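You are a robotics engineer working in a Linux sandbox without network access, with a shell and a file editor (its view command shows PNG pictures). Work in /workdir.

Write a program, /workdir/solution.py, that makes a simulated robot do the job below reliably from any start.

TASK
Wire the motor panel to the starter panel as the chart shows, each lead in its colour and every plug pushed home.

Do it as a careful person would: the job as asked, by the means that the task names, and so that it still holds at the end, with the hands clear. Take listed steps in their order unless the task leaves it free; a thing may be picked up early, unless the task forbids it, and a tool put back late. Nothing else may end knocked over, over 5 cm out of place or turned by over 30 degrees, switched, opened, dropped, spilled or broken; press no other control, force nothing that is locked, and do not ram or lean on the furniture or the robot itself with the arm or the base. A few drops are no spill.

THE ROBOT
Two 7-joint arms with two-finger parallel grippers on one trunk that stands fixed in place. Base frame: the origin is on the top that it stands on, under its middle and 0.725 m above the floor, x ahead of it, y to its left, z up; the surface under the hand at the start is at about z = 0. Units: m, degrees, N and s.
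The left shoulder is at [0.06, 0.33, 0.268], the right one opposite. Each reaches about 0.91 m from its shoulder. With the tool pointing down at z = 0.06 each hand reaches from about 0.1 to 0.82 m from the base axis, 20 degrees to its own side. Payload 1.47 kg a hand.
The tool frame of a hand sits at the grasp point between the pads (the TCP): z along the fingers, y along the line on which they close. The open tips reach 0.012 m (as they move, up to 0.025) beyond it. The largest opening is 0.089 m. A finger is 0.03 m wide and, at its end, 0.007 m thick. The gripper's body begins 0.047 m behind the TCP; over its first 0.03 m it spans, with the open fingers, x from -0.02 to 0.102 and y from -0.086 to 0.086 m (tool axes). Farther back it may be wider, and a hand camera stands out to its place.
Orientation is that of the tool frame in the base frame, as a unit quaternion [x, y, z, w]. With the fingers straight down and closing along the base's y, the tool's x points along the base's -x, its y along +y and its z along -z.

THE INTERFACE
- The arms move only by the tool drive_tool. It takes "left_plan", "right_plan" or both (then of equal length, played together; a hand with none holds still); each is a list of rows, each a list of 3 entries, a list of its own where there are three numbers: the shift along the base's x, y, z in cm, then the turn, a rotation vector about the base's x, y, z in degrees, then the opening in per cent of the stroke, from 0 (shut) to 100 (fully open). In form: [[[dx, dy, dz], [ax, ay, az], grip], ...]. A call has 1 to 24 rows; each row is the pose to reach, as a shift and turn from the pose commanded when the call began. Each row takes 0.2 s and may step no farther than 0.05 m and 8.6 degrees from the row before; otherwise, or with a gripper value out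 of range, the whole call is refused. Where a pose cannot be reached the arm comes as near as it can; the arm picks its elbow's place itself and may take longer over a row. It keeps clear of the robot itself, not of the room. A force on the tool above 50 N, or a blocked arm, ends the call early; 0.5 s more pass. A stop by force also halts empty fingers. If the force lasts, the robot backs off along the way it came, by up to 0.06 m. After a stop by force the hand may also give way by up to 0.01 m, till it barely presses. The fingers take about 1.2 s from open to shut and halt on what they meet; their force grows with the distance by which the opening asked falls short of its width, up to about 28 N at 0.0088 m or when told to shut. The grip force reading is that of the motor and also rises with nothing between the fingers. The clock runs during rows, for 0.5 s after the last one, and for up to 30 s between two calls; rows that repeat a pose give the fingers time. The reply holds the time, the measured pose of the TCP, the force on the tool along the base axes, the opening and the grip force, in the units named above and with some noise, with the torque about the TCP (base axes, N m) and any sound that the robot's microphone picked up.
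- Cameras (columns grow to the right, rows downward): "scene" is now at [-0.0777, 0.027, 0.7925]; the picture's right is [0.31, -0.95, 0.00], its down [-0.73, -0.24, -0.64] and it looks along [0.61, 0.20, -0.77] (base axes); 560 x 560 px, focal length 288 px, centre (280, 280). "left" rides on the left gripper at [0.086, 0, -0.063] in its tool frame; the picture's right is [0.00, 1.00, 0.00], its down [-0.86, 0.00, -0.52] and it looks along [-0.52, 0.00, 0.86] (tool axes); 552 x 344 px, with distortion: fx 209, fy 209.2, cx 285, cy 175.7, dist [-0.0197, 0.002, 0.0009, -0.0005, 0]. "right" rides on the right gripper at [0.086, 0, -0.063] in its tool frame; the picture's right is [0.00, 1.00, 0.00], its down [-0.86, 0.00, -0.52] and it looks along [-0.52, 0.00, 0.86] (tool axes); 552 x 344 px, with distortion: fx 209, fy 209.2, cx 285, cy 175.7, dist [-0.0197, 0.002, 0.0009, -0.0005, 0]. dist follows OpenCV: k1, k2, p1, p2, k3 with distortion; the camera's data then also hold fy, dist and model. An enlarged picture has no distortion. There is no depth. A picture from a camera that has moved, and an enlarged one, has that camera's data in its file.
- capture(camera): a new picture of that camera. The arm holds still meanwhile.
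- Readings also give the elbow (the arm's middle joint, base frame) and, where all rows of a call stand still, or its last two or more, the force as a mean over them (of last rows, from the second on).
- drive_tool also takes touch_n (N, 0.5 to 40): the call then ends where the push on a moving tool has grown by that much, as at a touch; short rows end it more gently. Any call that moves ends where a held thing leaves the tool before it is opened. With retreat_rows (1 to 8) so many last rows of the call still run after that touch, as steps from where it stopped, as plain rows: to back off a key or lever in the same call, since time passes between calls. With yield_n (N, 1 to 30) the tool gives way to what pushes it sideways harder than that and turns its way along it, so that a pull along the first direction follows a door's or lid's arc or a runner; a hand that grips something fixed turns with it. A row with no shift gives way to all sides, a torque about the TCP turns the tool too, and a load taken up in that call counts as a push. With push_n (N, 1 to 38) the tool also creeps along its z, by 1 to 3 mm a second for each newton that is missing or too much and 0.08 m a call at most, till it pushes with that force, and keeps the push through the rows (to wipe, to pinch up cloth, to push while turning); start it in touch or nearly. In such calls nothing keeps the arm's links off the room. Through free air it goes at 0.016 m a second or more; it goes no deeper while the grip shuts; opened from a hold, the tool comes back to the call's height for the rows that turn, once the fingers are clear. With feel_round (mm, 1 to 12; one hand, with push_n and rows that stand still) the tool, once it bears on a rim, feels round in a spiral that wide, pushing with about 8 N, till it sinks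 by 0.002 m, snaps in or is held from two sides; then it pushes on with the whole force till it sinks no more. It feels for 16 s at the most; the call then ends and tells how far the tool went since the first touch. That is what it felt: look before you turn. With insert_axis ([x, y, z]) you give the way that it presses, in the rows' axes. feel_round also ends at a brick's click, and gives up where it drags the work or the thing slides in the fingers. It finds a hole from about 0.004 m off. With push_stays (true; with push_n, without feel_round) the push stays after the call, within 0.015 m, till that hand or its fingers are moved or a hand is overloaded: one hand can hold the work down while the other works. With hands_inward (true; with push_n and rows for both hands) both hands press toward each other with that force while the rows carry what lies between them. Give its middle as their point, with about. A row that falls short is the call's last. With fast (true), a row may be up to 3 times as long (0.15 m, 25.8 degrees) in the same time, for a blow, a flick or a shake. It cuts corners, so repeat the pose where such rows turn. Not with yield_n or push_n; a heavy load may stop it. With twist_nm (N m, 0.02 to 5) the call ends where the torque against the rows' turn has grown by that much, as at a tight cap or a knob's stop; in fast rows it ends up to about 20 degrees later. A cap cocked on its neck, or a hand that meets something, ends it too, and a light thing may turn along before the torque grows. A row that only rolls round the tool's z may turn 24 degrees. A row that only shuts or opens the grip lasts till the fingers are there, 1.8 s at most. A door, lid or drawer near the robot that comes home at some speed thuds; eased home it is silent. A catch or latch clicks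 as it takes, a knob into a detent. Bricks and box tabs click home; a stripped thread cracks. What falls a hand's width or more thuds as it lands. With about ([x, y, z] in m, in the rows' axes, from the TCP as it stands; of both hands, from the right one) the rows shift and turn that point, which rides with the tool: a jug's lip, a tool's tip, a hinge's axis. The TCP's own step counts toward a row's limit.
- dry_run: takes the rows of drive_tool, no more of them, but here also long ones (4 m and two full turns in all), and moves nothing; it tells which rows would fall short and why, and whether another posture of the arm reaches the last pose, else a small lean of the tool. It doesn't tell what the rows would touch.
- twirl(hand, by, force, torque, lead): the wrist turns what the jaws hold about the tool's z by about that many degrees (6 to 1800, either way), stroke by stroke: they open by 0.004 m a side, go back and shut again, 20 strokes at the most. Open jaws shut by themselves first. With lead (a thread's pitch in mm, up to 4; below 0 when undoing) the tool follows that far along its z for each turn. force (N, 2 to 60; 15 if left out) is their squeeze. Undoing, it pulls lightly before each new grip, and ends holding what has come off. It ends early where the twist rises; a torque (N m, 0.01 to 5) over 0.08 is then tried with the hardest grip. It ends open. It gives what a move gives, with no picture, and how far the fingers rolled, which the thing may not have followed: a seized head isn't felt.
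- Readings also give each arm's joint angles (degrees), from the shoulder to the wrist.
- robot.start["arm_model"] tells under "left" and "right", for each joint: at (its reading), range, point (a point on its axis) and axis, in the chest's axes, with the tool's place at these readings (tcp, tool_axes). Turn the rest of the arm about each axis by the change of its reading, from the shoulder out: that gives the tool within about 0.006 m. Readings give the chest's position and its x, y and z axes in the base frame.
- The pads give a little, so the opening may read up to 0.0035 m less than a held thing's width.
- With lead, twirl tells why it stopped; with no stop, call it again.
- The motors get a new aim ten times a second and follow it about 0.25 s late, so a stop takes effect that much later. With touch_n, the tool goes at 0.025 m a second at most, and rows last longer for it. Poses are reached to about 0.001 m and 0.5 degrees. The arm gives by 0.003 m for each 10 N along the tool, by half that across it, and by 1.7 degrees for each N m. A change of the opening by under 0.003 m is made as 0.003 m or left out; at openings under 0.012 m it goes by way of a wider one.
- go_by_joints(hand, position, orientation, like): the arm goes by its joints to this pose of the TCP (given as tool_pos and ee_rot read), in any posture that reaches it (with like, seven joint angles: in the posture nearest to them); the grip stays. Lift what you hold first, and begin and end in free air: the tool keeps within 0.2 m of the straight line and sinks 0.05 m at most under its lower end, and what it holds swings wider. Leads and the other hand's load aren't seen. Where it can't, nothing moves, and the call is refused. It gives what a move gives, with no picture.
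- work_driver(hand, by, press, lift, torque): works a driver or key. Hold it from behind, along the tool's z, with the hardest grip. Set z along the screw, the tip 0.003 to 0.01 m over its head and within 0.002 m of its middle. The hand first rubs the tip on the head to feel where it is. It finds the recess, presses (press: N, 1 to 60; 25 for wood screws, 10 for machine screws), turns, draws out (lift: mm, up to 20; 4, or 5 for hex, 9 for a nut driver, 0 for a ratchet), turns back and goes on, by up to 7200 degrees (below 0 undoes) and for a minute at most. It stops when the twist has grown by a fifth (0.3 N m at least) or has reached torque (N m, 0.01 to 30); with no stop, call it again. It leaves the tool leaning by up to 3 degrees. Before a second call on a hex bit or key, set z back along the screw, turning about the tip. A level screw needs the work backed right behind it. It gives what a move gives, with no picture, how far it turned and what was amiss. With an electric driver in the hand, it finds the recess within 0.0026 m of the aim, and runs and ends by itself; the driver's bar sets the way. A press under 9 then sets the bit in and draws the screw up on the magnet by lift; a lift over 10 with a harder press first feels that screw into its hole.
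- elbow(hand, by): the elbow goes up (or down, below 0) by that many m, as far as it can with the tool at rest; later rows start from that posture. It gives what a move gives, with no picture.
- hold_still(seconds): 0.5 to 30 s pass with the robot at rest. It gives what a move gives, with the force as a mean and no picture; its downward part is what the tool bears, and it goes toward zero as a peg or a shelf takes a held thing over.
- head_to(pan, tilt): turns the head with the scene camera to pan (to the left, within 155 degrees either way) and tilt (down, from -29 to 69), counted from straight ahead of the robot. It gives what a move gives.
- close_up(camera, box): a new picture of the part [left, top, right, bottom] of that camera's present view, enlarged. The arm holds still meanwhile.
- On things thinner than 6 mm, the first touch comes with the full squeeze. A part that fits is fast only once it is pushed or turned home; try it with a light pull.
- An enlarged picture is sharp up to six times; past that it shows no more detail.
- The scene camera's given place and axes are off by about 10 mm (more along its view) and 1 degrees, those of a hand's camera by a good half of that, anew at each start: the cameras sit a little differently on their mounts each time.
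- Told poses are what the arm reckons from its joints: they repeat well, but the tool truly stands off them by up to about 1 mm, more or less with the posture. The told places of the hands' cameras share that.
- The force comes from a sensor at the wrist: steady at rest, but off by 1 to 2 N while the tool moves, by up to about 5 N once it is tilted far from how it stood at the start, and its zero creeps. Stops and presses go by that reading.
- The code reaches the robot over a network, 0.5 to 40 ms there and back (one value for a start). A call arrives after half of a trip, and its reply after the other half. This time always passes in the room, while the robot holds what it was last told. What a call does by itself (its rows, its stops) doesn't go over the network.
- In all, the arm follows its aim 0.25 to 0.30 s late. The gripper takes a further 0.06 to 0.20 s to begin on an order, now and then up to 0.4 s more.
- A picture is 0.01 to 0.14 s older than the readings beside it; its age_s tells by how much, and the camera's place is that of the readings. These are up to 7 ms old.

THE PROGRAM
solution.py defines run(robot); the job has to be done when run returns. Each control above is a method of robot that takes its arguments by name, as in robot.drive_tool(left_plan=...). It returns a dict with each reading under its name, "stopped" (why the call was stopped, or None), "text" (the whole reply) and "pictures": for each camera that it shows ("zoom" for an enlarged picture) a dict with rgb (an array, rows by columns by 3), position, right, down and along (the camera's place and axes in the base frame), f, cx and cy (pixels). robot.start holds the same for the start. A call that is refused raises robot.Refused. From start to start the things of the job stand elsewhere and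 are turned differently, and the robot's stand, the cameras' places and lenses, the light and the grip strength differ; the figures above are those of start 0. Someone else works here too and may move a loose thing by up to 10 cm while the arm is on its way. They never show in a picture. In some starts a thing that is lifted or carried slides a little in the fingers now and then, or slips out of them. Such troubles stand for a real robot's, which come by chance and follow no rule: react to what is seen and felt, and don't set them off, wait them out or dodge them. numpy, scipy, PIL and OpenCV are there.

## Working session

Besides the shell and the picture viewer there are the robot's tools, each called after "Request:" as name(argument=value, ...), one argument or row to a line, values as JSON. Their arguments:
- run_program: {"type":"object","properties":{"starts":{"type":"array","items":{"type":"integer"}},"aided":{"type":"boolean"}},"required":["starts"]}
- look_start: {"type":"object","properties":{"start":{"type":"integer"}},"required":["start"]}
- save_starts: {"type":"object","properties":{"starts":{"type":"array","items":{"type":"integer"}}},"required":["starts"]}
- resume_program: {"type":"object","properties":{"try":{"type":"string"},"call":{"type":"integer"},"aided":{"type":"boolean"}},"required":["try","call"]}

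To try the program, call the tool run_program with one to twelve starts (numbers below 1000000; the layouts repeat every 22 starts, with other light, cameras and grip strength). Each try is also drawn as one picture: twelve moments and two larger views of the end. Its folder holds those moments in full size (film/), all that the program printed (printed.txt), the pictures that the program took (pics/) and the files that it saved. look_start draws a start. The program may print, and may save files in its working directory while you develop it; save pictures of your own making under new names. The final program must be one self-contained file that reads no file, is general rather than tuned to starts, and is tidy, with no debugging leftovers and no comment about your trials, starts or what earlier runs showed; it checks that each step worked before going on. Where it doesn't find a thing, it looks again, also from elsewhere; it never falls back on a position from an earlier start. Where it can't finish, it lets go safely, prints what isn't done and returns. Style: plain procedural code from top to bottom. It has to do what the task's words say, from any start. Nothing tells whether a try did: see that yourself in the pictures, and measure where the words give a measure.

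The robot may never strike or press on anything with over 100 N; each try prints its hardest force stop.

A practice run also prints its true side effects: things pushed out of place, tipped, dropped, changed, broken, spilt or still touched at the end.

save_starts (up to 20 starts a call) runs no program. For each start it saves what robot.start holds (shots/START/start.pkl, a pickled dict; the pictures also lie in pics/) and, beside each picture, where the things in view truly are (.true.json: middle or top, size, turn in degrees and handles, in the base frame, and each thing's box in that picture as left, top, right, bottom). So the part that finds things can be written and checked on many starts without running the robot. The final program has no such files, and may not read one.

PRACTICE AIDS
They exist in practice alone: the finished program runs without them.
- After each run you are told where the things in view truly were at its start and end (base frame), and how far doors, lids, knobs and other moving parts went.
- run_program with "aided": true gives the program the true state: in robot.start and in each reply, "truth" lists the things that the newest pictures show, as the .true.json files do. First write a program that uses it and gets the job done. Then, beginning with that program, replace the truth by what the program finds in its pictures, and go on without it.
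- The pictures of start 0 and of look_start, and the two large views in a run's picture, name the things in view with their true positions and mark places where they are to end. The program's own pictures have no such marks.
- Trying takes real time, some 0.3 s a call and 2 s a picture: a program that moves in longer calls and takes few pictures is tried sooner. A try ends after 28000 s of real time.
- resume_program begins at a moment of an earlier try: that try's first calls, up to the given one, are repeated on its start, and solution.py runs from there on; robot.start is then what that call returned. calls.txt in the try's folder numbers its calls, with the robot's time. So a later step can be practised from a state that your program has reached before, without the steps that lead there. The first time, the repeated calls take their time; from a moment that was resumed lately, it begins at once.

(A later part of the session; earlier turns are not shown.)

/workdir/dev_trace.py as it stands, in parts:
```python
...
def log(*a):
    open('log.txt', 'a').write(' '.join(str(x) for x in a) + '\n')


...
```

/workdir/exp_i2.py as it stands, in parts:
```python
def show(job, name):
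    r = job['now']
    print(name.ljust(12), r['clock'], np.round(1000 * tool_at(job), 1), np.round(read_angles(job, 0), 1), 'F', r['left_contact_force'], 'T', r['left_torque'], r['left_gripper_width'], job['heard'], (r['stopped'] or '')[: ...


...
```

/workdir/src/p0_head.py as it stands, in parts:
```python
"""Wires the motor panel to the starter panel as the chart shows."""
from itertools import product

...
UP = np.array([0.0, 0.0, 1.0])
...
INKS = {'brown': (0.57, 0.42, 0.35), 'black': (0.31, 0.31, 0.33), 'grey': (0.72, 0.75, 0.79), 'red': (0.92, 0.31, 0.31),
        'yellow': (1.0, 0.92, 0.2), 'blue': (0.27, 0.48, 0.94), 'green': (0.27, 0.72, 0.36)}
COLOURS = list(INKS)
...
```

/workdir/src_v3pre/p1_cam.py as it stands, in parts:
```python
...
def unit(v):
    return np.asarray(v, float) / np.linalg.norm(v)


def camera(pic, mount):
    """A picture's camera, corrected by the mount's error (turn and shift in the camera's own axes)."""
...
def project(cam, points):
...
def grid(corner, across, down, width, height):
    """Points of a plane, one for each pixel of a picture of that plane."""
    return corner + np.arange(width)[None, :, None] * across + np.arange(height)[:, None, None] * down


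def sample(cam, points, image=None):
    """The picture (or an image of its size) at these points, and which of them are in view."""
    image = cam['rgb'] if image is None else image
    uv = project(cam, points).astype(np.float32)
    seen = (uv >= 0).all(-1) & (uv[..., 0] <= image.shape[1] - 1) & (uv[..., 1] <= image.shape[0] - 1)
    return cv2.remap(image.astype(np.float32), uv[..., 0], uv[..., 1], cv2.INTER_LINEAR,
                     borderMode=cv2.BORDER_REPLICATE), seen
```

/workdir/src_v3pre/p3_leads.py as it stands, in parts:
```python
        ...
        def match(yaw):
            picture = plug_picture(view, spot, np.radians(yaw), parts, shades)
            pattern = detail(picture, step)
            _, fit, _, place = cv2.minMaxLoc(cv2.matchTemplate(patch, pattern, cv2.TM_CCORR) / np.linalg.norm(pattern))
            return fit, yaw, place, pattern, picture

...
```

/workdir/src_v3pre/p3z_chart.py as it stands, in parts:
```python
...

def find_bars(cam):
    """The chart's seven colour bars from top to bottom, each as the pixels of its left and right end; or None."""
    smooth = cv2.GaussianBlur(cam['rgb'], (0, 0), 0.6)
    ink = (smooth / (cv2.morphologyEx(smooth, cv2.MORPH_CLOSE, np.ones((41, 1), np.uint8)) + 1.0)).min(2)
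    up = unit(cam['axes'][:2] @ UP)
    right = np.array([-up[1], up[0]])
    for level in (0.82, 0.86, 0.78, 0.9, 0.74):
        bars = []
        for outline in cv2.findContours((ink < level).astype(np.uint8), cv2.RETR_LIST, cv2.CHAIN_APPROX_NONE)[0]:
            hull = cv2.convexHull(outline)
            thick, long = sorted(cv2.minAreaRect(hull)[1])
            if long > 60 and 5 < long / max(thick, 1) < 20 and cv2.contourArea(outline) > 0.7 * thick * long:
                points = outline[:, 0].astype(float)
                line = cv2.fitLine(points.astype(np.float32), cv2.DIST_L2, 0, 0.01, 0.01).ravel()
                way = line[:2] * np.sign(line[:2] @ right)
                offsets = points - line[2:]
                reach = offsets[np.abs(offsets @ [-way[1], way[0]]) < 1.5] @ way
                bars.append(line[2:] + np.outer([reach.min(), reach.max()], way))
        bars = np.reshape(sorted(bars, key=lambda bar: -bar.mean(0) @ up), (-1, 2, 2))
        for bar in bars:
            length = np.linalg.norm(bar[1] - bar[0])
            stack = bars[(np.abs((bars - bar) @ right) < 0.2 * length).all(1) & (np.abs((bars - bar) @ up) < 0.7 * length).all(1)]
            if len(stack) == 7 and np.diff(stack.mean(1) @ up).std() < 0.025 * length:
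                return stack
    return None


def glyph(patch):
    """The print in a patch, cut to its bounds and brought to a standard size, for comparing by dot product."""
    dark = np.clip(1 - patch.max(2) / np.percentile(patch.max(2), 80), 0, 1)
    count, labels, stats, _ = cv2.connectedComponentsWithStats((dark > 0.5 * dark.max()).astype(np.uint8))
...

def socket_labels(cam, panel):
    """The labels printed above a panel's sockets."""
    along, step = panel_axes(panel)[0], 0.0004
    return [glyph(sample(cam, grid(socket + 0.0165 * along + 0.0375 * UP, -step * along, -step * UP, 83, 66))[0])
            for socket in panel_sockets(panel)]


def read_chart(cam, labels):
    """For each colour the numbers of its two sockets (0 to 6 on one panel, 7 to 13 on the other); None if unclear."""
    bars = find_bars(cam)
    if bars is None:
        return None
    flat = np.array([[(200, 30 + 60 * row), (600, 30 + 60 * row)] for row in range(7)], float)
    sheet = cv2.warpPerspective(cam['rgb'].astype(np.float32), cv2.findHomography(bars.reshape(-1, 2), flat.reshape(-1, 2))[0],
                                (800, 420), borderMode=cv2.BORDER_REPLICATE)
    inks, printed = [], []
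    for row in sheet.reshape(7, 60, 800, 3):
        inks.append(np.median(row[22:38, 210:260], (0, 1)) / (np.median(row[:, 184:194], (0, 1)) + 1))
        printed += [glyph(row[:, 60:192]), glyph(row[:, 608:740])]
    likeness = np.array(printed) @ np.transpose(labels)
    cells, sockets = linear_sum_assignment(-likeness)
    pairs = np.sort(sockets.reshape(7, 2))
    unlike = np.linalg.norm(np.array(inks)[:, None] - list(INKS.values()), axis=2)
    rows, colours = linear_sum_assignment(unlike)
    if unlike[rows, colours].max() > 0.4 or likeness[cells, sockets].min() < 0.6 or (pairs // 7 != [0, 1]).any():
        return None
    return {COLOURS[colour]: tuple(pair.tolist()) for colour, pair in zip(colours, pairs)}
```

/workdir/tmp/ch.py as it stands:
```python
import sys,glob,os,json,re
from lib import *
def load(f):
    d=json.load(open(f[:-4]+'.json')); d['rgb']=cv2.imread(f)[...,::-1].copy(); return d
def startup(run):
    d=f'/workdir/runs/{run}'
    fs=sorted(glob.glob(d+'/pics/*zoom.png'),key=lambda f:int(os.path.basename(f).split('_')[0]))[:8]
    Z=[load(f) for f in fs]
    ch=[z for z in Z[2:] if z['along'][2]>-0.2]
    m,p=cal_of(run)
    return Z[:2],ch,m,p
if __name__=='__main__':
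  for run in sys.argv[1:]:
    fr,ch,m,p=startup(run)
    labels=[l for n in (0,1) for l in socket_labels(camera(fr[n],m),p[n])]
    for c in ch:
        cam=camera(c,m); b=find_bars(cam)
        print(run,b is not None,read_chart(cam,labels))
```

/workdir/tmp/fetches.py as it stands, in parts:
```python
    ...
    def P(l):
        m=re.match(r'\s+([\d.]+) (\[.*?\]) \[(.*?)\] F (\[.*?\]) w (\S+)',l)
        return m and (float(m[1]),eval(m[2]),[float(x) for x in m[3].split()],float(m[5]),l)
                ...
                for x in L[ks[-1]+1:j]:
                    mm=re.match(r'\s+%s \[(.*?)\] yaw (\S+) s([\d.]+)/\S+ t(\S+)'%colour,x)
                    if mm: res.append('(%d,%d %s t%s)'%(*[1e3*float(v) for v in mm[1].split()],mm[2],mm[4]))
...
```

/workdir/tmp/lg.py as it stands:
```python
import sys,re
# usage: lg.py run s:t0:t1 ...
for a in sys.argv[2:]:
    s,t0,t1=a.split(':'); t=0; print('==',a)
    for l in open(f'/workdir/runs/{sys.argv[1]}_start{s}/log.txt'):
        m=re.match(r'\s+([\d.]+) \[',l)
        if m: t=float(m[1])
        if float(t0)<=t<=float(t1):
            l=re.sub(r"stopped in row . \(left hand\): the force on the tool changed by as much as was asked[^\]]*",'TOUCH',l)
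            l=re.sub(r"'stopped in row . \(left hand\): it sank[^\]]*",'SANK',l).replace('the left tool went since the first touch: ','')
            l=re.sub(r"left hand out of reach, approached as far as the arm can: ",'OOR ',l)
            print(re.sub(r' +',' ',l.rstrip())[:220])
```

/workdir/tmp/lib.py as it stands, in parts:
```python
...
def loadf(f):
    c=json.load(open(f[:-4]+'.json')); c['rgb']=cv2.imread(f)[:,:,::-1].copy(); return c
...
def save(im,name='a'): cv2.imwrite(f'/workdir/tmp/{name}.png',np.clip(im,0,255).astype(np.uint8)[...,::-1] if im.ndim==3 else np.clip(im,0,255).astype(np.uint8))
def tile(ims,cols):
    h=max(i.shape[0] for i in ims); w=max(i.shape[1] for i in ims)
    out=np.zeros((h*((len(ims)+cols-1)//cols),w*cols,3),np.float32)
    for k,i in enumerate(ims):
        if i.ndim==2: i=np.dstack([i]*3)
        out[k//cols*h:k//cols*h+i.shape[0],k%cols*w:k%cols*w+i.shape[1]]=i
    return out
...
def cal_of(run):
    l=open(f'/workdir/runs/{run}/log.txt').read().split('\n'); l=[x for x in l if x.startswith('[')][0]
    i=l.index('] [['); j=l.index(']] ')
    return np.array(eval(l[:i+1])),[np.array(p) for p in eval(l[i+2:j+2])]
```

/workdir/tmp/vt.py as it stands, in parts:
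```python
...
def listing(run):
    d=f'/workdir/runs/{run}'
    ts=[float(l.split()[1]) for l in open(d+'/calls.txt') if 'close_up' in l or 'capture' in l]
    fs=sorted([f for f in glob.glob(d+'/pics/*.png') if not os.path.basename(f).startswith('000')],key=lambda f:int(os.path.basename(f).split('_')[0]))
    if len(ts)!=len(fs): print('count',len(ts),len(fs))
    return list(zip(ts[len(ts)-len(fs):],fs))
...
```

```bash
cd /workdir/tmp; cat > ch2.py <<'E'
from ch import *
ims=[]
for run in ('023_start29','023_start35'):
    fr,ch,m,p=startup(run)
    for c in ch[:1]+ch[3:]:
        sm=cv2.GaussianBlur(c['rgb'],(0,0),0.6); row=[c['rgb']]
        for k in (41,25):
            row.append(255*((sm/(cv2.morphologyEx(sm,cv2.MORPH_CLOSE,np.ones((k,1),np.uint8))+1.)).min(2)>0.82))
        lg=np.log(sm+8.)
        e=np.abs(np.gradient(lg,axis=0)).max(2); e=np.hypot(e,np.abs(np.gradient(lg,axis=1)).max(2))
        row.append(255*(e<0.06))
        ims+= [cv2.resize(np.float32(r),None,fx=.8,fy=.8,interpolation=cv2.INTER_AREA) for r in row]
save(tile(ims,4))
E
python ch2.py
```

```text
(no output)
```

View /workdir/tmp/a.png

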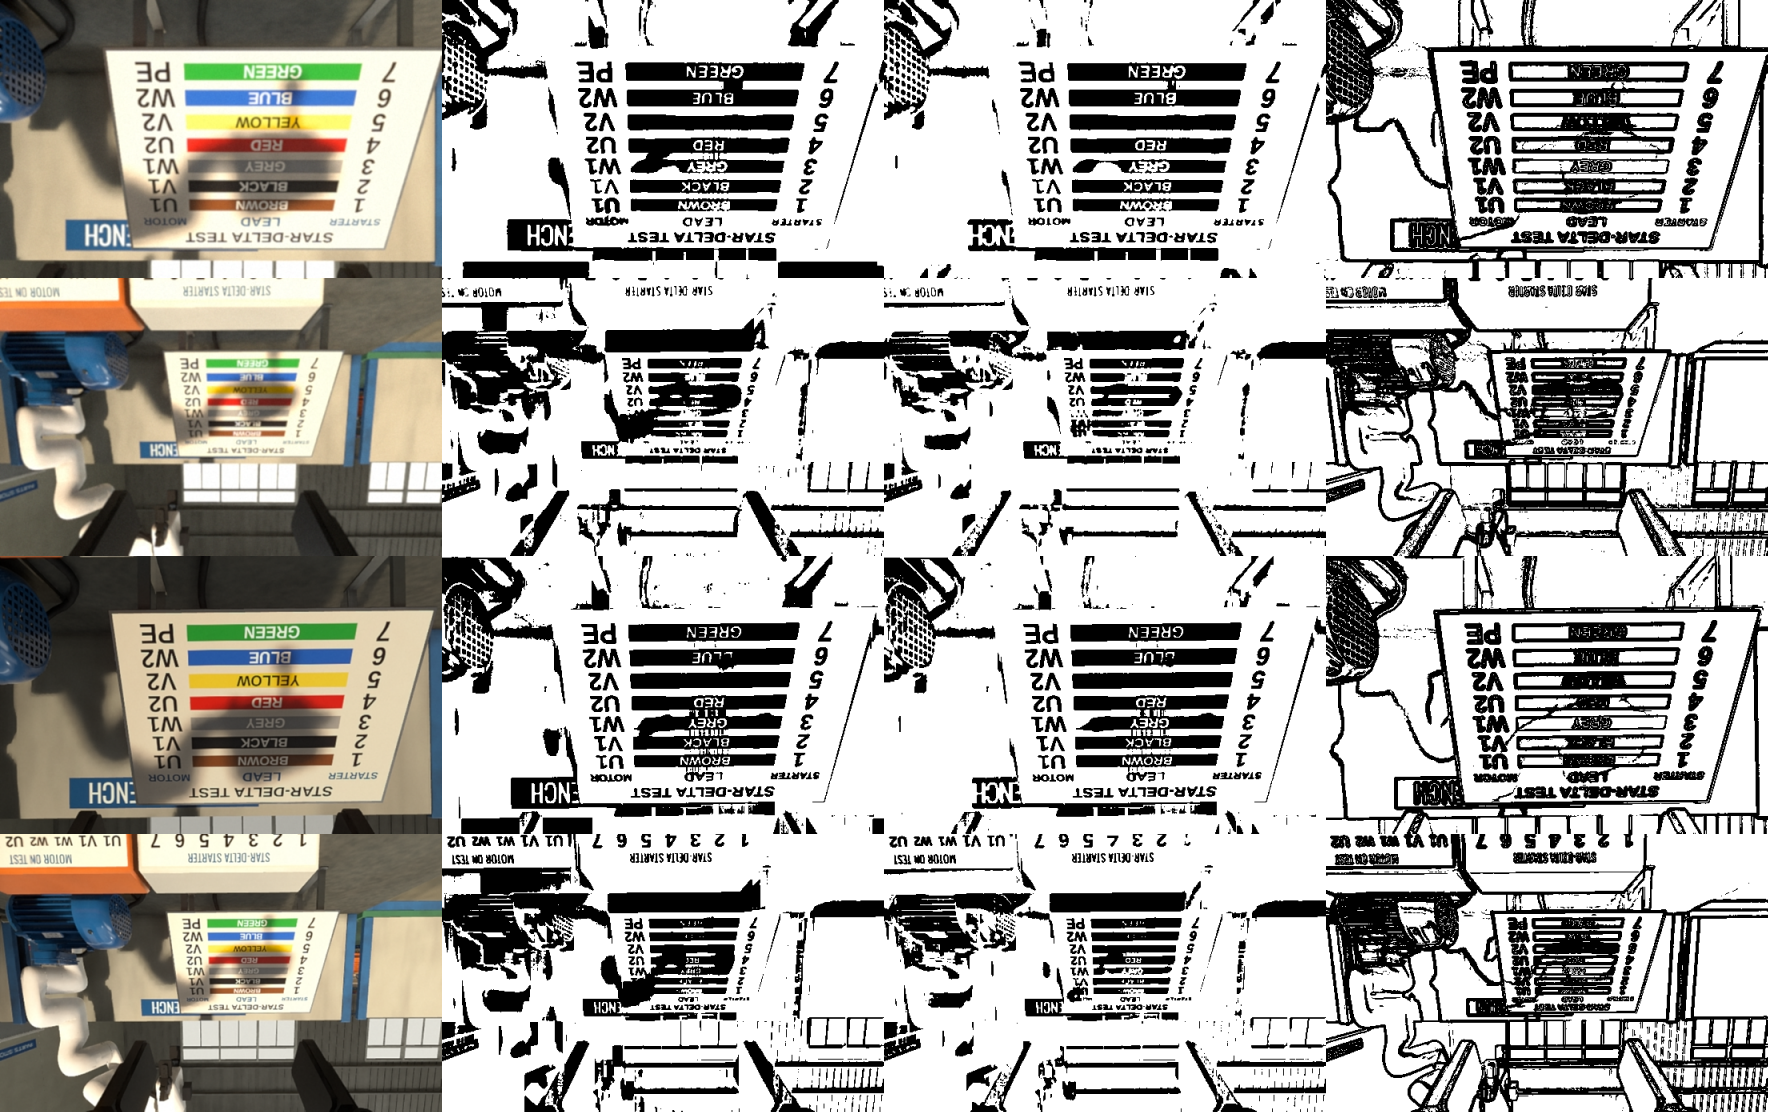

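```bash
cd /workdir; rm -rf src_v3a; cp -r src src_v3a; python - <<'E'
import re
s=open('src/p3z_chart.py').read()
a=s.index('def find_bars'); b=s.index('def socket_labels')
s=s[:a]+'''def on_white(image, width, height):
    """Print as it would look on evenly lit white paper; the window has to be larger than the print's strokes."""
    smooth = cv2.GaussianBlur(image.astype(np.float32), (0, 0), 0.6)
    return smooth / (cv2.morphologyEx(smooth, cv2.MORPH_CLOSE, np.ones((height, width), np.uint8)) + 1)


def find_bars(cam, level):
    """The chart's colour bars that are darker than this: the pixels of their ends, and their rows from the top; or None."""
    up, bars = unit(cam['axes'][:2] @ UP), []
    right = np.array([-up[1], up[0]])
    for outline in cv2.findContours(np.uint8(on_white(cam['rgb'], 1, 31).min(2) < level), cv2.RETR_LIST, cv2.CHAIN_APPROX_NONE)[0]:
        thick, long = sorted(cv2.minAreaRect(outline)[1])
        if long > 60 and 7 < long / max(thick, 1) < 20 and cv2.contourArea(outline) > 0.7 * thick * long:
            points = outline[:, 0].astype(np.float32)
            line = cv2.fitLine(points, cv2.DIST_L2, 0, 0.01, 0.01).ravel()
            way, offsets = line[:2] * np.sign(line[:2] @ right), points - line[2:]
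            reach = offsets[np.abs(offsets @ [-way[1], way[0]]) < 1.5] @ way
            bars.append(line[2:] + np.outer([reach.min(), reach.max()], way))
    bars = np.reshape(sorted(bars, key=lambda bar: -bar.mean(0) @ up), (-1, 2, 2))
    for bar in bars:
        length = np.linalg.norm(bar[1] - bar[0])
        stack = bars[(np.abs((bars - bar) @ right) < 0.2 * length).all(1) & (np.abs((bars - bar) @ up) < 0.8 * length).all(1)]
        if len(stack) >= 5:
            gaps = -np.diff(stack.mean(1) @ up)
            rows = np.r_[0, np.cumsum(np.round(gaps / np.percentile(gaps, 35)))]
            if rows[-1] == 6:
                return stack, rows
    return None


def glyph(patch):
    """The print in a patch, cut to its bounds and brought to a standard size, for comparing by dot product."""
    dark = 1 - on_white(patch, 17, 17).max(2)
    count, labels, stats, _ = cv2.connectedComponentsWithStats(np.uint8(dark > 0.5 * dark.max()))
    tall = [k for k in range(1, count) if 0.3 < stats[k, cv2.CC_STAT_HEIGHT] / len(dark) < 0.97]
    if not tall:
        return np.zeros(40 * 24)
    left, top, width, height = cv2.boundingRect(np.uint8(np.isin(labels, tall)))
    shape = cv2.GaussianBlur(cv2.resize(dark[top:top + height, left:left + width], (40, 24), interpolation=cv2.INTER_AREA), (0, 0), 1.2)
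    return unit(shape.ravel() - shape.mean())


'''+s[b:]
a=s.index('def read_chart')
s=s[:a]+'''def read_chart(cam, labels, level):
    """For each colour the numbers of its two sockets (0 to 6 on one panel, 7 to 13 on the other); None if unclear."""
    bars = find_bars(cam, level)
    if bars is None:
        return None
    flat = np.array([(column, 30 + 60 * row) for row in bars[1] for column in (200, 600)])
    sheet = cv2.warpPerspective(cam['rgb'], cv2.findHomography(bars[0].reshape(-1, 2), flat, cv2.LMEDS)[0], (800, 420),
                                borderMode=cv2.BORDER_REPLICATE)
    inks = np.median(on_white(sheet, 1, 61).reshape(7, 60, 800, 3)[:, 22:38, np.r_[210:280, 520:590]], (1, 2))
    unlike = np.linalg.norm(inks[:, None] - list(INKS.values()), axis=2)
    rows, colours = linear_sum_assignment(unlike)
    likeness = np.array([glyph(row[:, left:left + 132]) for row in np.split(sheet, 7) for left in (60, 608)]) @ np.transpose(labels)
    cells, sockets = linear_sum_assignment(-likeness)
    pairs = np.sort(sockets.reshape(7, 2))
    if unlike[rows, colours].max() > 0.4 or likeness[cells, sockets].min() < 0.6 or (pairs // 7 != [0, 1]).any():
        return None
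    return {COLOURS[colour]: tuple(pair.tolist()) for colour, pair in zip(colours, pairs)}
'''
open('src/p3z_chart.py','w').write(s)
E
cd tmp; cat > ch3.py <<'E'
from ch import *
import ch, lib
W={'brown': (6, 13), 'black': (5, 12), 'grey': (4, 11), 'red': (2, 10), 'yellow': (1, 9), 'blue': (3, 8), 'green': (0, 7)}
rec=[]
o=lib.linear_sum_assignment
def lsa(m):
    r=o(m); base=m[r].sum(); marg=9
    for i,j in zip(*r):
        mm=m.copy(); mm[i,j]=99; marg=min(marg,mm[o(mm)].sum()-base)
    rec.append((m[r].max(),marg)); return r
lib.linear_sum_assignment=lsa
runs=sorted(os.path.basename(d) for p in sys.argv[1:] for d in glob.glob('/workdir/runs/'+p))
for run in runs:
    try: fr,chs,m,p=startup(run)
    except Exception as e: continue
    labels=[l for n in (0,1) for l in socket_labels(camera(fr[n],m),p[n])]
    for c in chs:
        out=''; info=None
        for level in (0.66,0.74,0.58,0.82):
            rec.clear(); r=read_chart(camera(c,m),labels,level)
            out+='-' if not rec else 'n' if r is None else 'Y' if r==W else 'X'
            if rec and info is None: info=np.round(np.ravel(rec),2)
        print(run[2:].replace('_start','/'),out,info,end=' | ')
    print()
E
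python ch3.py '015_*' '019_*' '023_*' '016_*' '017_*'
```

```text
5/11 YYYY [ 0.08  0.55 -0.95  0.48] | 
5/12 YYnY [ 0.09  0.52 -0.97  0.46] | 
5/13 -n-Y [ 1.17  0.   -0.    0.  ] | 
5/14 YY-Y [ 0.08  0.51 -0.96  0.47] | 
5/15 YYYY [ 0.09  0.53 -0.97  0.47] | 
5/16 Yn-- [ 0.2   0.53 -0.98  0.47] | 
5/18 -n-n [ 1.14  0.   -0.    0.  ] | 
5/19 YnYY [ 0.18  0.53 -0.96  0.48] | 
5/20 ---Y [ 0.07  0.5  -0.97  0.47] | 
5/21 YYYY [ 0.09  0.55 -0.98  0.44] | 
6/2 nY-Y [ 1.14  0.   -0.    0.  ] | 
9/0 YYn- [ 0.2   0.48 -0.97  0.45] | 
9/1 Yn-Y [ 0.07  0.52 -0.97  0.47] | 
9/11 nYYY [ 1.18  0.   -0.    0.  ] | 
9/12 YYYY [ 0.08  0.54 -0.98  0.46] | 
9/14 YY-Y [ 0.08  0.51 -0.97  0.48] | 
9/15 YnnY [ 0.09  0.52 -0.95  0.47] | 
9/19 YYn- [ 0.17  0.5  -0.97  0.49] | 
9/2 YYYY [ 0.08  0.49 -0.97  0.47] | 
9/20 -Y-Y [ 0.07  0.49 -0.97  0.47] | 
9/3 -n-Y [ 1.18  0.   -0.    0.  ] | 
9/7 YnYY [ 0.12  0.45 -0.98  0.46] | 
9/8 nnY- [ 1.16  0.   -0.    0.  ] | 
3/26 Ynnn [ 0.11  0.49 -0.99  0.46] | 
3/27 YYY- [ 0.1   0.47 -0.97  0.47] | 
3/28 YY-- [ 0.19  0.55 -0.96  0.47] | 
3/29 ---- None | 3/29 ---- None | 3/29 ---- None | 3/29 ---- None | 
3/31 Yn-Y [ 0.09  0.47 -0.95  0.46] | 
3/32 -Y-Y [ 0.08  0.52 -0.96  0.47] | 
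3/35 nYY- [ 1.17 -0.   -0.    0.  ] | 3/35 -Y-n [ 0.17  0.48 -0.93  0.44] | 3/35 -Y-- [ 0.22  0.41 -0.9   0.42] | 3/35 ---- None | 
3/37 YY-Y [ 0.08  0.49 -0.98  0.45] | 
3/38 -n-Y [ 1.13  0.   -0.    0.  ] | 
3/39 nnY- [ 1.16  0.   -0.    0.  ] | 
3/40 Ynnn [ 0.09  0.53 -0.95  0.46] | 
3/43 nY-- [ 1.16  0.   -0.    0.  ] | 
```

```bash
cd /workdir; sed -i 's/, flat, cv2.LMEDS)/, flat)/' src/p3z_chart.py; cd tmp; cat > ch4.py <<'E'
from ch import *
ims=[]
for run in ('023_start29','023_start38'):
    fr,chs,m,p=startup(run)
    for level in (0.58,0.66,0.74,0.82):
        c=chs[0]; mask=np.uint8(on_white(c['rgb'],1,31).min(2)<level)
        im=np.dstack([255-120*mask]*3)
        for o in cv2.findContours(mask,cv2.RETR_LIST,cv2.CHAIN_APPROX_NONE)[0]:
            t,l=sorted(cv2.minAreaRect(o)[1])
            if l>100: cv2.putText(im,'%.1f %.2f'%(l/max(t,1),cv2.contourArea(o)/max(t*l,1)),(10,int(o[:,0,1].mean())),0,.5,(255,0,0),1)
        ims.append(cv2.resize(im,None,fx=.8,fy=.8,interpolation=cv2.INTER_AREA))
save(tile(ims,4))
E
python ch4.py
```

```text
(no output)
```

View /workdir/tmp/a.png

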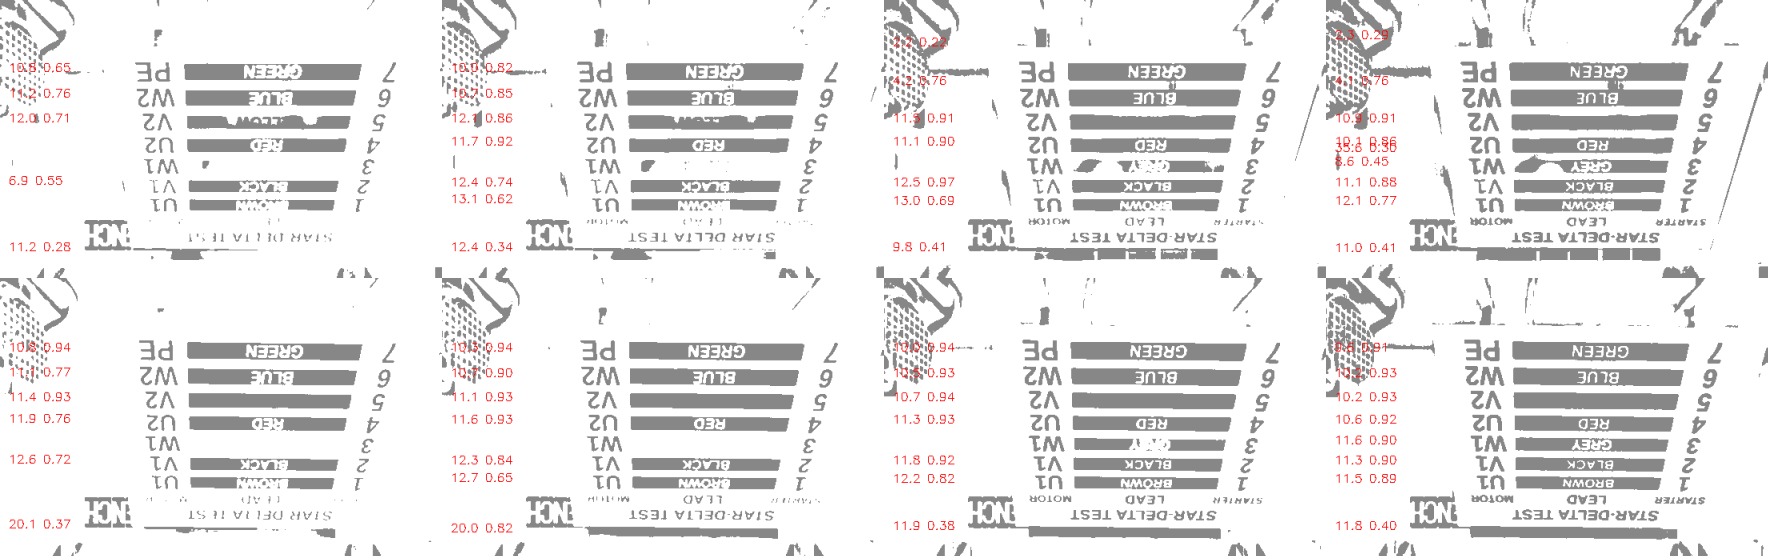

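```bash
cd /workdir; python - <<'E'
s=open('src/p3z_chart.py').read()
a=s.index('def find_bars'); b=s.index('def glyph')
s=s[:a]+'''def find_bars(cam):
    """The long bars in a picture from top to bottom, each as the pixels of its left and right end."""
    ink, up, bars = on_white(cam['rgb'], 1, 31).min(2), unit(cam['axes'][:2] @ UP), []
    for level in (0.74, 0.66, 0.82, 0.58):
        mask = cv2.morphologyEx(np.uint8(ink < level), cv2.MORPH_CLOSE, np.ones((1, 7), np.uint8))
        for outline in cv2.findContours(mask, cv2.RETR_LIST, cv2.CHAIN_APPROX_NONE)[0]:
            thick, long = sorted(cv2.minAreaRect(outline)[1])
            if long > 60 and 7 < long / max(thick, 1) < 20 and cv2.contourArea(outline) > 0.75 * thick * long:
                points = outline[:, 0].astype(np.float32)
                line = cv2.fitLine(points, cv2.DIST_L2, 0, 0.01, 0.01).ravel()
                way, offsets = line[:2] * np.sign(line[:2] @ [-up[1], up[0]]), points - line[2:]
                reach = offsets[np.abs(offsets @ [-way[1], way[0]]) < 1.5] @ way
                if all(np.linalg.norm(line[2:] - bar.mean(0)) > thick for bar in bars):
                    bars.append(line[2:] + np.outer([reach.min(), reach.max()], way))
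    return np.float32(sorted(bars, key=lambda bar: -bar.mean(0) @ up))


def chart_sheet(cam):
    """The chart seen square on, as seven rows with a colour bar in the middle of each; None if it does not show."""
    bars, rows = find_bars(cam), np.float32([[(200, 30 + 60 * row), (600, 30 + 60 * row)] for row in range(7)])
    fits = []
    for top, bottom in combinations(bars, 2):
        warp = cv2.getPerspectiveTransform(np.vstack([top, bottom]), np.vstack(rows[[0, 6]]))
        misses = np.abs(cv2.perspectiveTransform(bars, warp) - rows[:, None]).max((2, 3)).min(1)
        fits.append(((misses < 9).sum(), warp))
    count, warp = max(fits, key=lambda fit: fit[0], default=(0, None))
    return cv2.warpPerspective(cam['rgb'], warp, (800, 420), borderMode=cv2.BORDER_REPLICATE) if count >= 5 else None


'''+s[b:]
a=s.index('def read_chart'); b=s.index('    inks = np.median')
s=s[:a]+'''def read_chart(cam, labels):
    """For each colour the numbers of its two sockets (0 to 6 on one panel, 7 to 13 on the other); None if unclear."""
    sheet = chart_sheet(cam)
    if sheet is None:
        return None
'''+s[b:]
open('src/p3z_chart.py','w').write(s)
E
sed -i 's/from itertools import product/from itertools import combinations, product/' src/p0_head.py
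cd tmp; sed -i 's/for level in (0.66,0.74,0.58,0.82):/for level in (0,):/; s/labels,level)/labels)/' ch3.py;  python ch3.py '015_*' '019_*' '023_*' '016_*' '017_*' | paste - - - 
```

```text
5/11 Y [ 0.08  0.55 -0.97  0.48] | 	5/12 Y [ 0.09  0.52 -0.97  0.44] | 	5/13 Y [ 0.05  0.52 -0.97  0.49] | 
5/14 Y [ 0.08  0.51 -0.97  0.46] | 	5/15 Y [ 0.09  0.53 -0.97  0.44] | 	5/16 Y [ 0.2   0.54 -0.97  0.48] | 
5/18 Y [ 0.07  0.5  -0.97  0.47] | 	5/19 Y [ 0.18  0.53 -0.96  0.47] | 	5/20 Y [ 0.07  0.5  -0.96  0.45] | 
5/21 Y [ 0.09  0.55 -0.96  0.44] | 	6/2 Y [ 0.08  0.49 -0.98  0.48] | 	9/0 Y [ 0.2   0.48 -0.96  0.43] | 
9/1 Y [ 0.07  0.52 -0.98  0.47] | 	9/11 Y [ 0.08  0.54 -0.97  0.47] | 	9/12 Y [ 0.08  0.54 -0.98  0.46] | 
9/14 Y [ 0.08  0.51 -0.97  0.47] | 	9/15 Y [ 0.09  0.52 -0.98  0.47] | 	9/19 Y [ 0.17  0.5  -0.96  0.48] | 
9/2 Y [ 0.08  0.49 -0.96  0.47] | 	9/20 Y [ 0.07  0.49 -0.95  0.47] | 	9/3 Y [ 0.2   0.49 -0.97  0.49] | 
9/7 Y [ 0.12  0.45 -0.98  0.44] | 	9/8 Y [ 0.2   0.48 -0.97  0.46] | 	3/26 Y [ 0.11  0.49 -0.98  0.45] | 
3/27 Y [ 0.1   0.47 -0.97  0.47] | 	3/28 Y [ 0.19  0.55 -0.98  0.47] | 	3/29 Y [ 0.3   0.46 -0.95  0.47] | 3/29 - None | 3/29 n [ 0.25  0.43 -0.44  0.22] | 3/29 - None | 
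3/31 Y [ 0.09  0.47 -0.95  0.46] | 	3/32 Y [ 0.08  0.52 -0.97  0.46] | 	3/35 Y [ 0.2   0.39 -0.96  0.46] | 3/35 Y [ 0.17  0.48 -0.93  0.46] | 3/35 Y [ 0.22  0.41 -0.92  0.43] | 3/35 - None | 
3/37 Y [ 0.08  0.49 -0.98  0.45] | 	3/38 Y [ 0.05  0.54 -0.96  0.49] | 	3/39 Y [ 0.11  0.44 -0.97  0.45] | 
3/40 Y [ 0.09  0.53 -0.96  0.46] | 	3/43 Y [ 0.1   0.49 -0.97  0.49] | 	
```

```bash
cd /workdir/tmp; cat > ch5.py <<'E'
from ch import *
import lib
fr,chs,m,p=startup('023_start35')
o=cv2.warpPerspective; ws=[]
def wp(im,w,*a,**k): ws.append(w); return o(im,w,*a,**k)
cv2.warpPerspective=wp
cams=[camera(c,m) for c in chs[:3]]
for c in cams: chart_sheet(c)
for q in ((400,210),(60,0),(740,0),(60,420),(740,420)):
    px_=[cv2.perspectiveTransform(np.float32([[q]]),np.linalg.inv(w)).ravel() for w in ws]
    print(q,least_squares(lambda x:np.ravel([project(c,x)-u for c,u in zip(cams,px_)]),[.65,-.05,.22]).x)
print(p[1])
E
python ch5.py
```

```text
(400, 210) [ 0.7    -0.175   0.2152]
(60, 0) [ 0.8845 -0.2073  0.317 ]
(740, 0) [ 0.5062 -0.2236  0.3188]
(60, 420) [ 0.8865 -0.1172  0.1162]
(740, 420) [ 0.5061 -0.1289  0.1113]
[ 0.6318  0.0749  0.0497 -0.0011  0.034 ]
```

```bash
cd /workdir/tmp; cat > fh.py <<'E'
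import sys,re,glob
from lib import *
from vt import listing
array=np.array
ims=[]
for d in sorted(glob.glob('/workdir/runs/'+sys.argv[1])):
    run=os.path.basename(d); L=open(d+'/log.txt').read().split('\n'); PL=listing(run); m,p=cal_of(run)
    def P(l):
        m=re.match(r'\s+([\d.]+) (\[.*?\]) \[(.*?)\] F (\[.*?\]) w (\S+)',l)
        return m and (float(m[1]),eval(m[2]),[float(x) for x in m[3].split()],float(m[5]),l)
    for i,l in enumerate(L):
        if l.startswith('STEP') and "'pose'" in l:
            step=eval(l[5:]); colour=step['colour']
            j=next((k for k in range(i+1,len(L)) if L[k].startswith('STEP')),len(L))
            mv=[P(x) for x in L[i+1:j] if P(x)]
            w=[b for a,b in zip(mv,mv[1:]) if b[0]-a[0]>15 and b[1][2]>.3 and b[3]<.005]
            if not w or w[0][3]<.0012: continue
            ks=[k for k in range(i,j) if L[k].startswith('survey')]; res=[]
            for x in L[ks[-1]+1:j] if ks else []:
                mm=re.match(r'\s+%s \[(.*?)\] yaw (\S+) s([\d.]+)/\S+ t(\S+)'%colour,x)
                if mm: res.append(int(1e3*float(mm[1].split()[1])))
            t,f=min(PL,key=lambda x:abs(x[0]-w[0][0])); cam=camera(loadf(f),m)
            im=sample(cam,grid(np.array([w[0][1][0]-.045,.20,.11]),np.array([.0006,0,0]),np.array([0,.0006,0]),150,175))[0]
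            im=np.ascontiguousarray(im[:,::-1]).clip(0,255).astype(np.uint8)
            for y in (.225,.25,.275): cv2.line(im,(0,int((y-.2)/.0006)),(8,int((y-.2)/.0006)),(255,0,255),1)
            cv2.putText(im,'%s %s y%d p%d'%(run[-2:],colour[:3],step['pose'][0],step['pose'][1]),(2,12),0,.42,(255,255,255),1)
            cv2.putText(im,str(sorted(res)),(2,28),0,.45,(255,255,0),1)
            ims.append(im)
save(tile(ims,10))
E
python fh.py '023_*'
```

```text
(no output)
```

View /workdir/tmp/a.png

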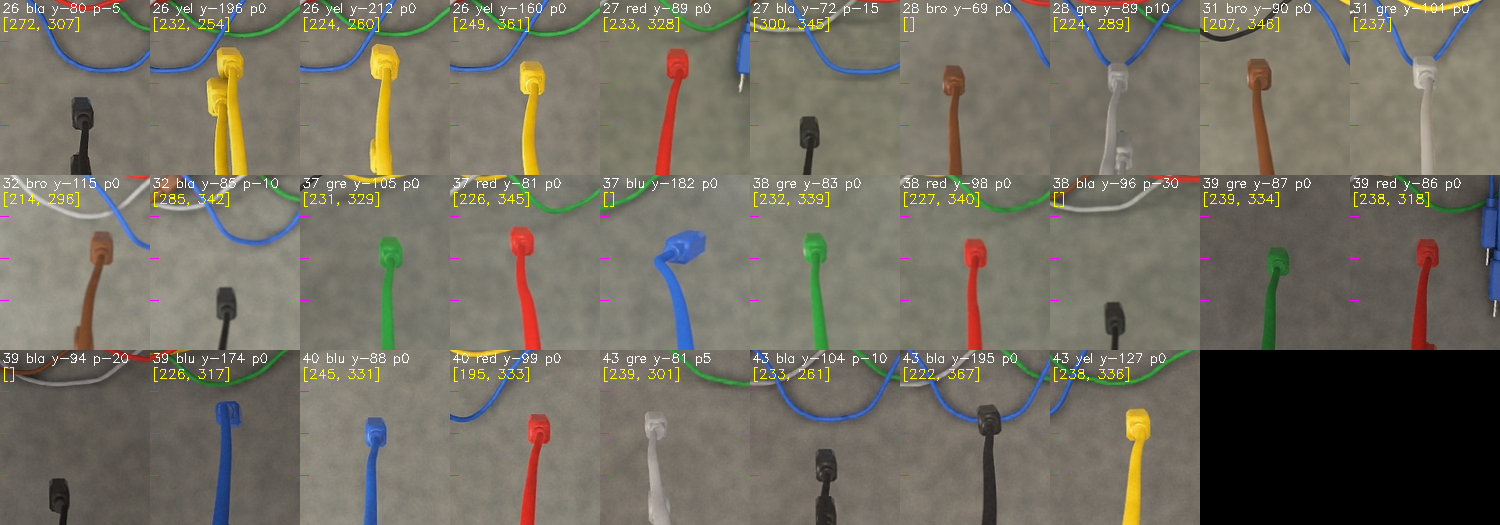

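```bash
cd /workdir/tmp; sed -e 's/if not w or w\[0\]\[3\]<.0012: continue/if not w or w[0][3]>=.0012: continue/' -e "s/str(sorted(res))/'w%.1f'%(1e3*w[0][3])/" fh.py > fh2.py; python fh2.py '023_*'; python lg.py 023 37:262:312 | cut -c1-120 | grep -v "yaw\|plan"; python - <<'E'
import sys,re,glob,numpy as np
array=np.array
for d in sorted(glob.glob('/workdir/runs/019_*')):
    L=open(d+'/log.txt').read().split('\n')
    def P(l):
        m=re.match(r'\s+([\d.]+) (\[.*?\]) \[(.*?)\] F (\[.*?\]) w (\S+)',l)
        return m and (float(m[1]),eval(m[2]),[float(x) for x in m[3].split()],float(m[5]),l)
    for i,l in enumerate(L):
        if l.startswith('STEP') and "'pose'" in l:
            step=eval(l[5:]); colour=step['colour']
            j=next((k for k in range(i+1,len(L)) if L[k].startswith('STEP')),len(L))
            mv=[P(x) for x in L[i+1:j] if P(x)]
            w=[round(x[3]*1e4) for x in mv if x[3]<0.008]
            if w and min(w)<20 or any('left the tool' in x[4] for x in mv): print(d[-2:],'%4d'%mv[0][0],colour[:4],step['pose'][1],*w, 'THUD' if any('thud' in x[4] for x in mv) else '', 'SLIP' if any('left the tool' in x[4] for x in mv) else '')
E
```

```text
== 37:262:312
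 267.8 [0.7506, 0.363, 0.1645] [-75. 0. -0.] F [0.3, -0.2, -0.3] w 0.0148 J [-12, 54, 21, 49, -17, 80, 18]
 269.0 [0.7506, 0.3631, 0.0964] [-75. 0. -0.] F [-0.2, 0.0, 0.0] w 0.0148 J [-13, 56, 20, 57, -17, 70, 19]
 270.1 [0.7507, 0.3639, 0.0492] [-75. -0. -0.] F [-0.1, -0.4, 0.5] w 0.0148 J [-13, 58, 19, 60, -18, 64, 20]
 271.6 [0.7505, 0.3625, 0.0242] [-75. 0. -0.] F [0.1, 0.1, 0.1] w 0.0148 J [-13, 61, 18, 59, -18, 62, 20]
 272.7 [0.7509, 0.3627, 0.0238] [-75. 0. -0.] F [0.0, -0.3, 0.7] w 0.0144 ["TOUCH] J [-12, 61, 18, 59, -18, 62, 20]
 273.9 [0.7507, 0.3623, 0.0235] [-75. 0. -0.] F [-0.3, -0.3, 0.3] w 0.0037 J [-12, 61, 18, 59, -18, 63, 20]
 274.8 [0.7509, 0.3629, 0.0378] [-75. -0. -0.] F [-0.4, -0.1, -0.1] w 0.0037 J [-13, 60, 18, 60, -18, 63, 20]
 275.9 [0.7505, 0.3624, 0.1101] [-75. -0. -0.] F [-0.4, 0.3, -0.5] w 0.0037 J [-12, 55, 19, 56, -16, 71, 19]
 276.7 [0.7508, 0.3632, 0.1242] [-75. -0. 0.] F [-0.2, -0.4, -0.5] w 0.0033 J [-12, 54, 19, 54, -15, 73, 18]
 282.1 [0.733, 0.2853, 0.3207] [-75. -9. 2.] F [0.7, 0.1, -0.6] w 0.0033 J [-6, 38, 20, 53, -14, 82, 25]
 287.5 [0.4895, 0.2856, 0.3201] [-180. -0. -0.] F [0.3, -0.3, -0.5] w 0.003 J [-29, -11, 32, 112, 6, 78, -89]
 304.0 [0.4895, 0.2856, 0.32] [-180. -0. 0.] F [0.2, -0.3, 0.1] w 0.0 J [-29, -11, 32, 112, 6, 78, -89]
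 305.2 [0.4895, 0.2856, 0.32] [-180. -0. 0.] F [0.1, -0.1, 0.1] w 0.0207 J [-29, -11, 32, 112, 6, 78, -89]
 306.8 [0.4894, 0.286, 0.3448] [-180. -0. 0.] F [0.1, -0.1, 0.0] w 0.0207 J [-29, -11, 31, 108, 6, 82, -89]
 307.6 [0.4895, 0.2859, 0.3449] [-180. -0. 0.] F [0.0, 0.0, -0.1] w 0.0207 J [-29, -11, 31, 108, 6, 82, -89]
14  865 red 0 20 20 20 20 20 13 0  SLIP
14 1330 blac -5 20 20 20 20 15 20 20 20  
19  312 yell 10 0  
19  338 yell 10 0  
19  363 yell 10 0  
19  583 red 0 21 21 21 21 15 0  SLIP
20 1711 blac 0 0  
20 1840 blac 0 7  
20 1876 blac 0 36 36 31 31 31 24 24 19  
t7 1271 grey 5 24 24 24 24 20 16 16 20 20  
t7 1339 grey 0 0  
```

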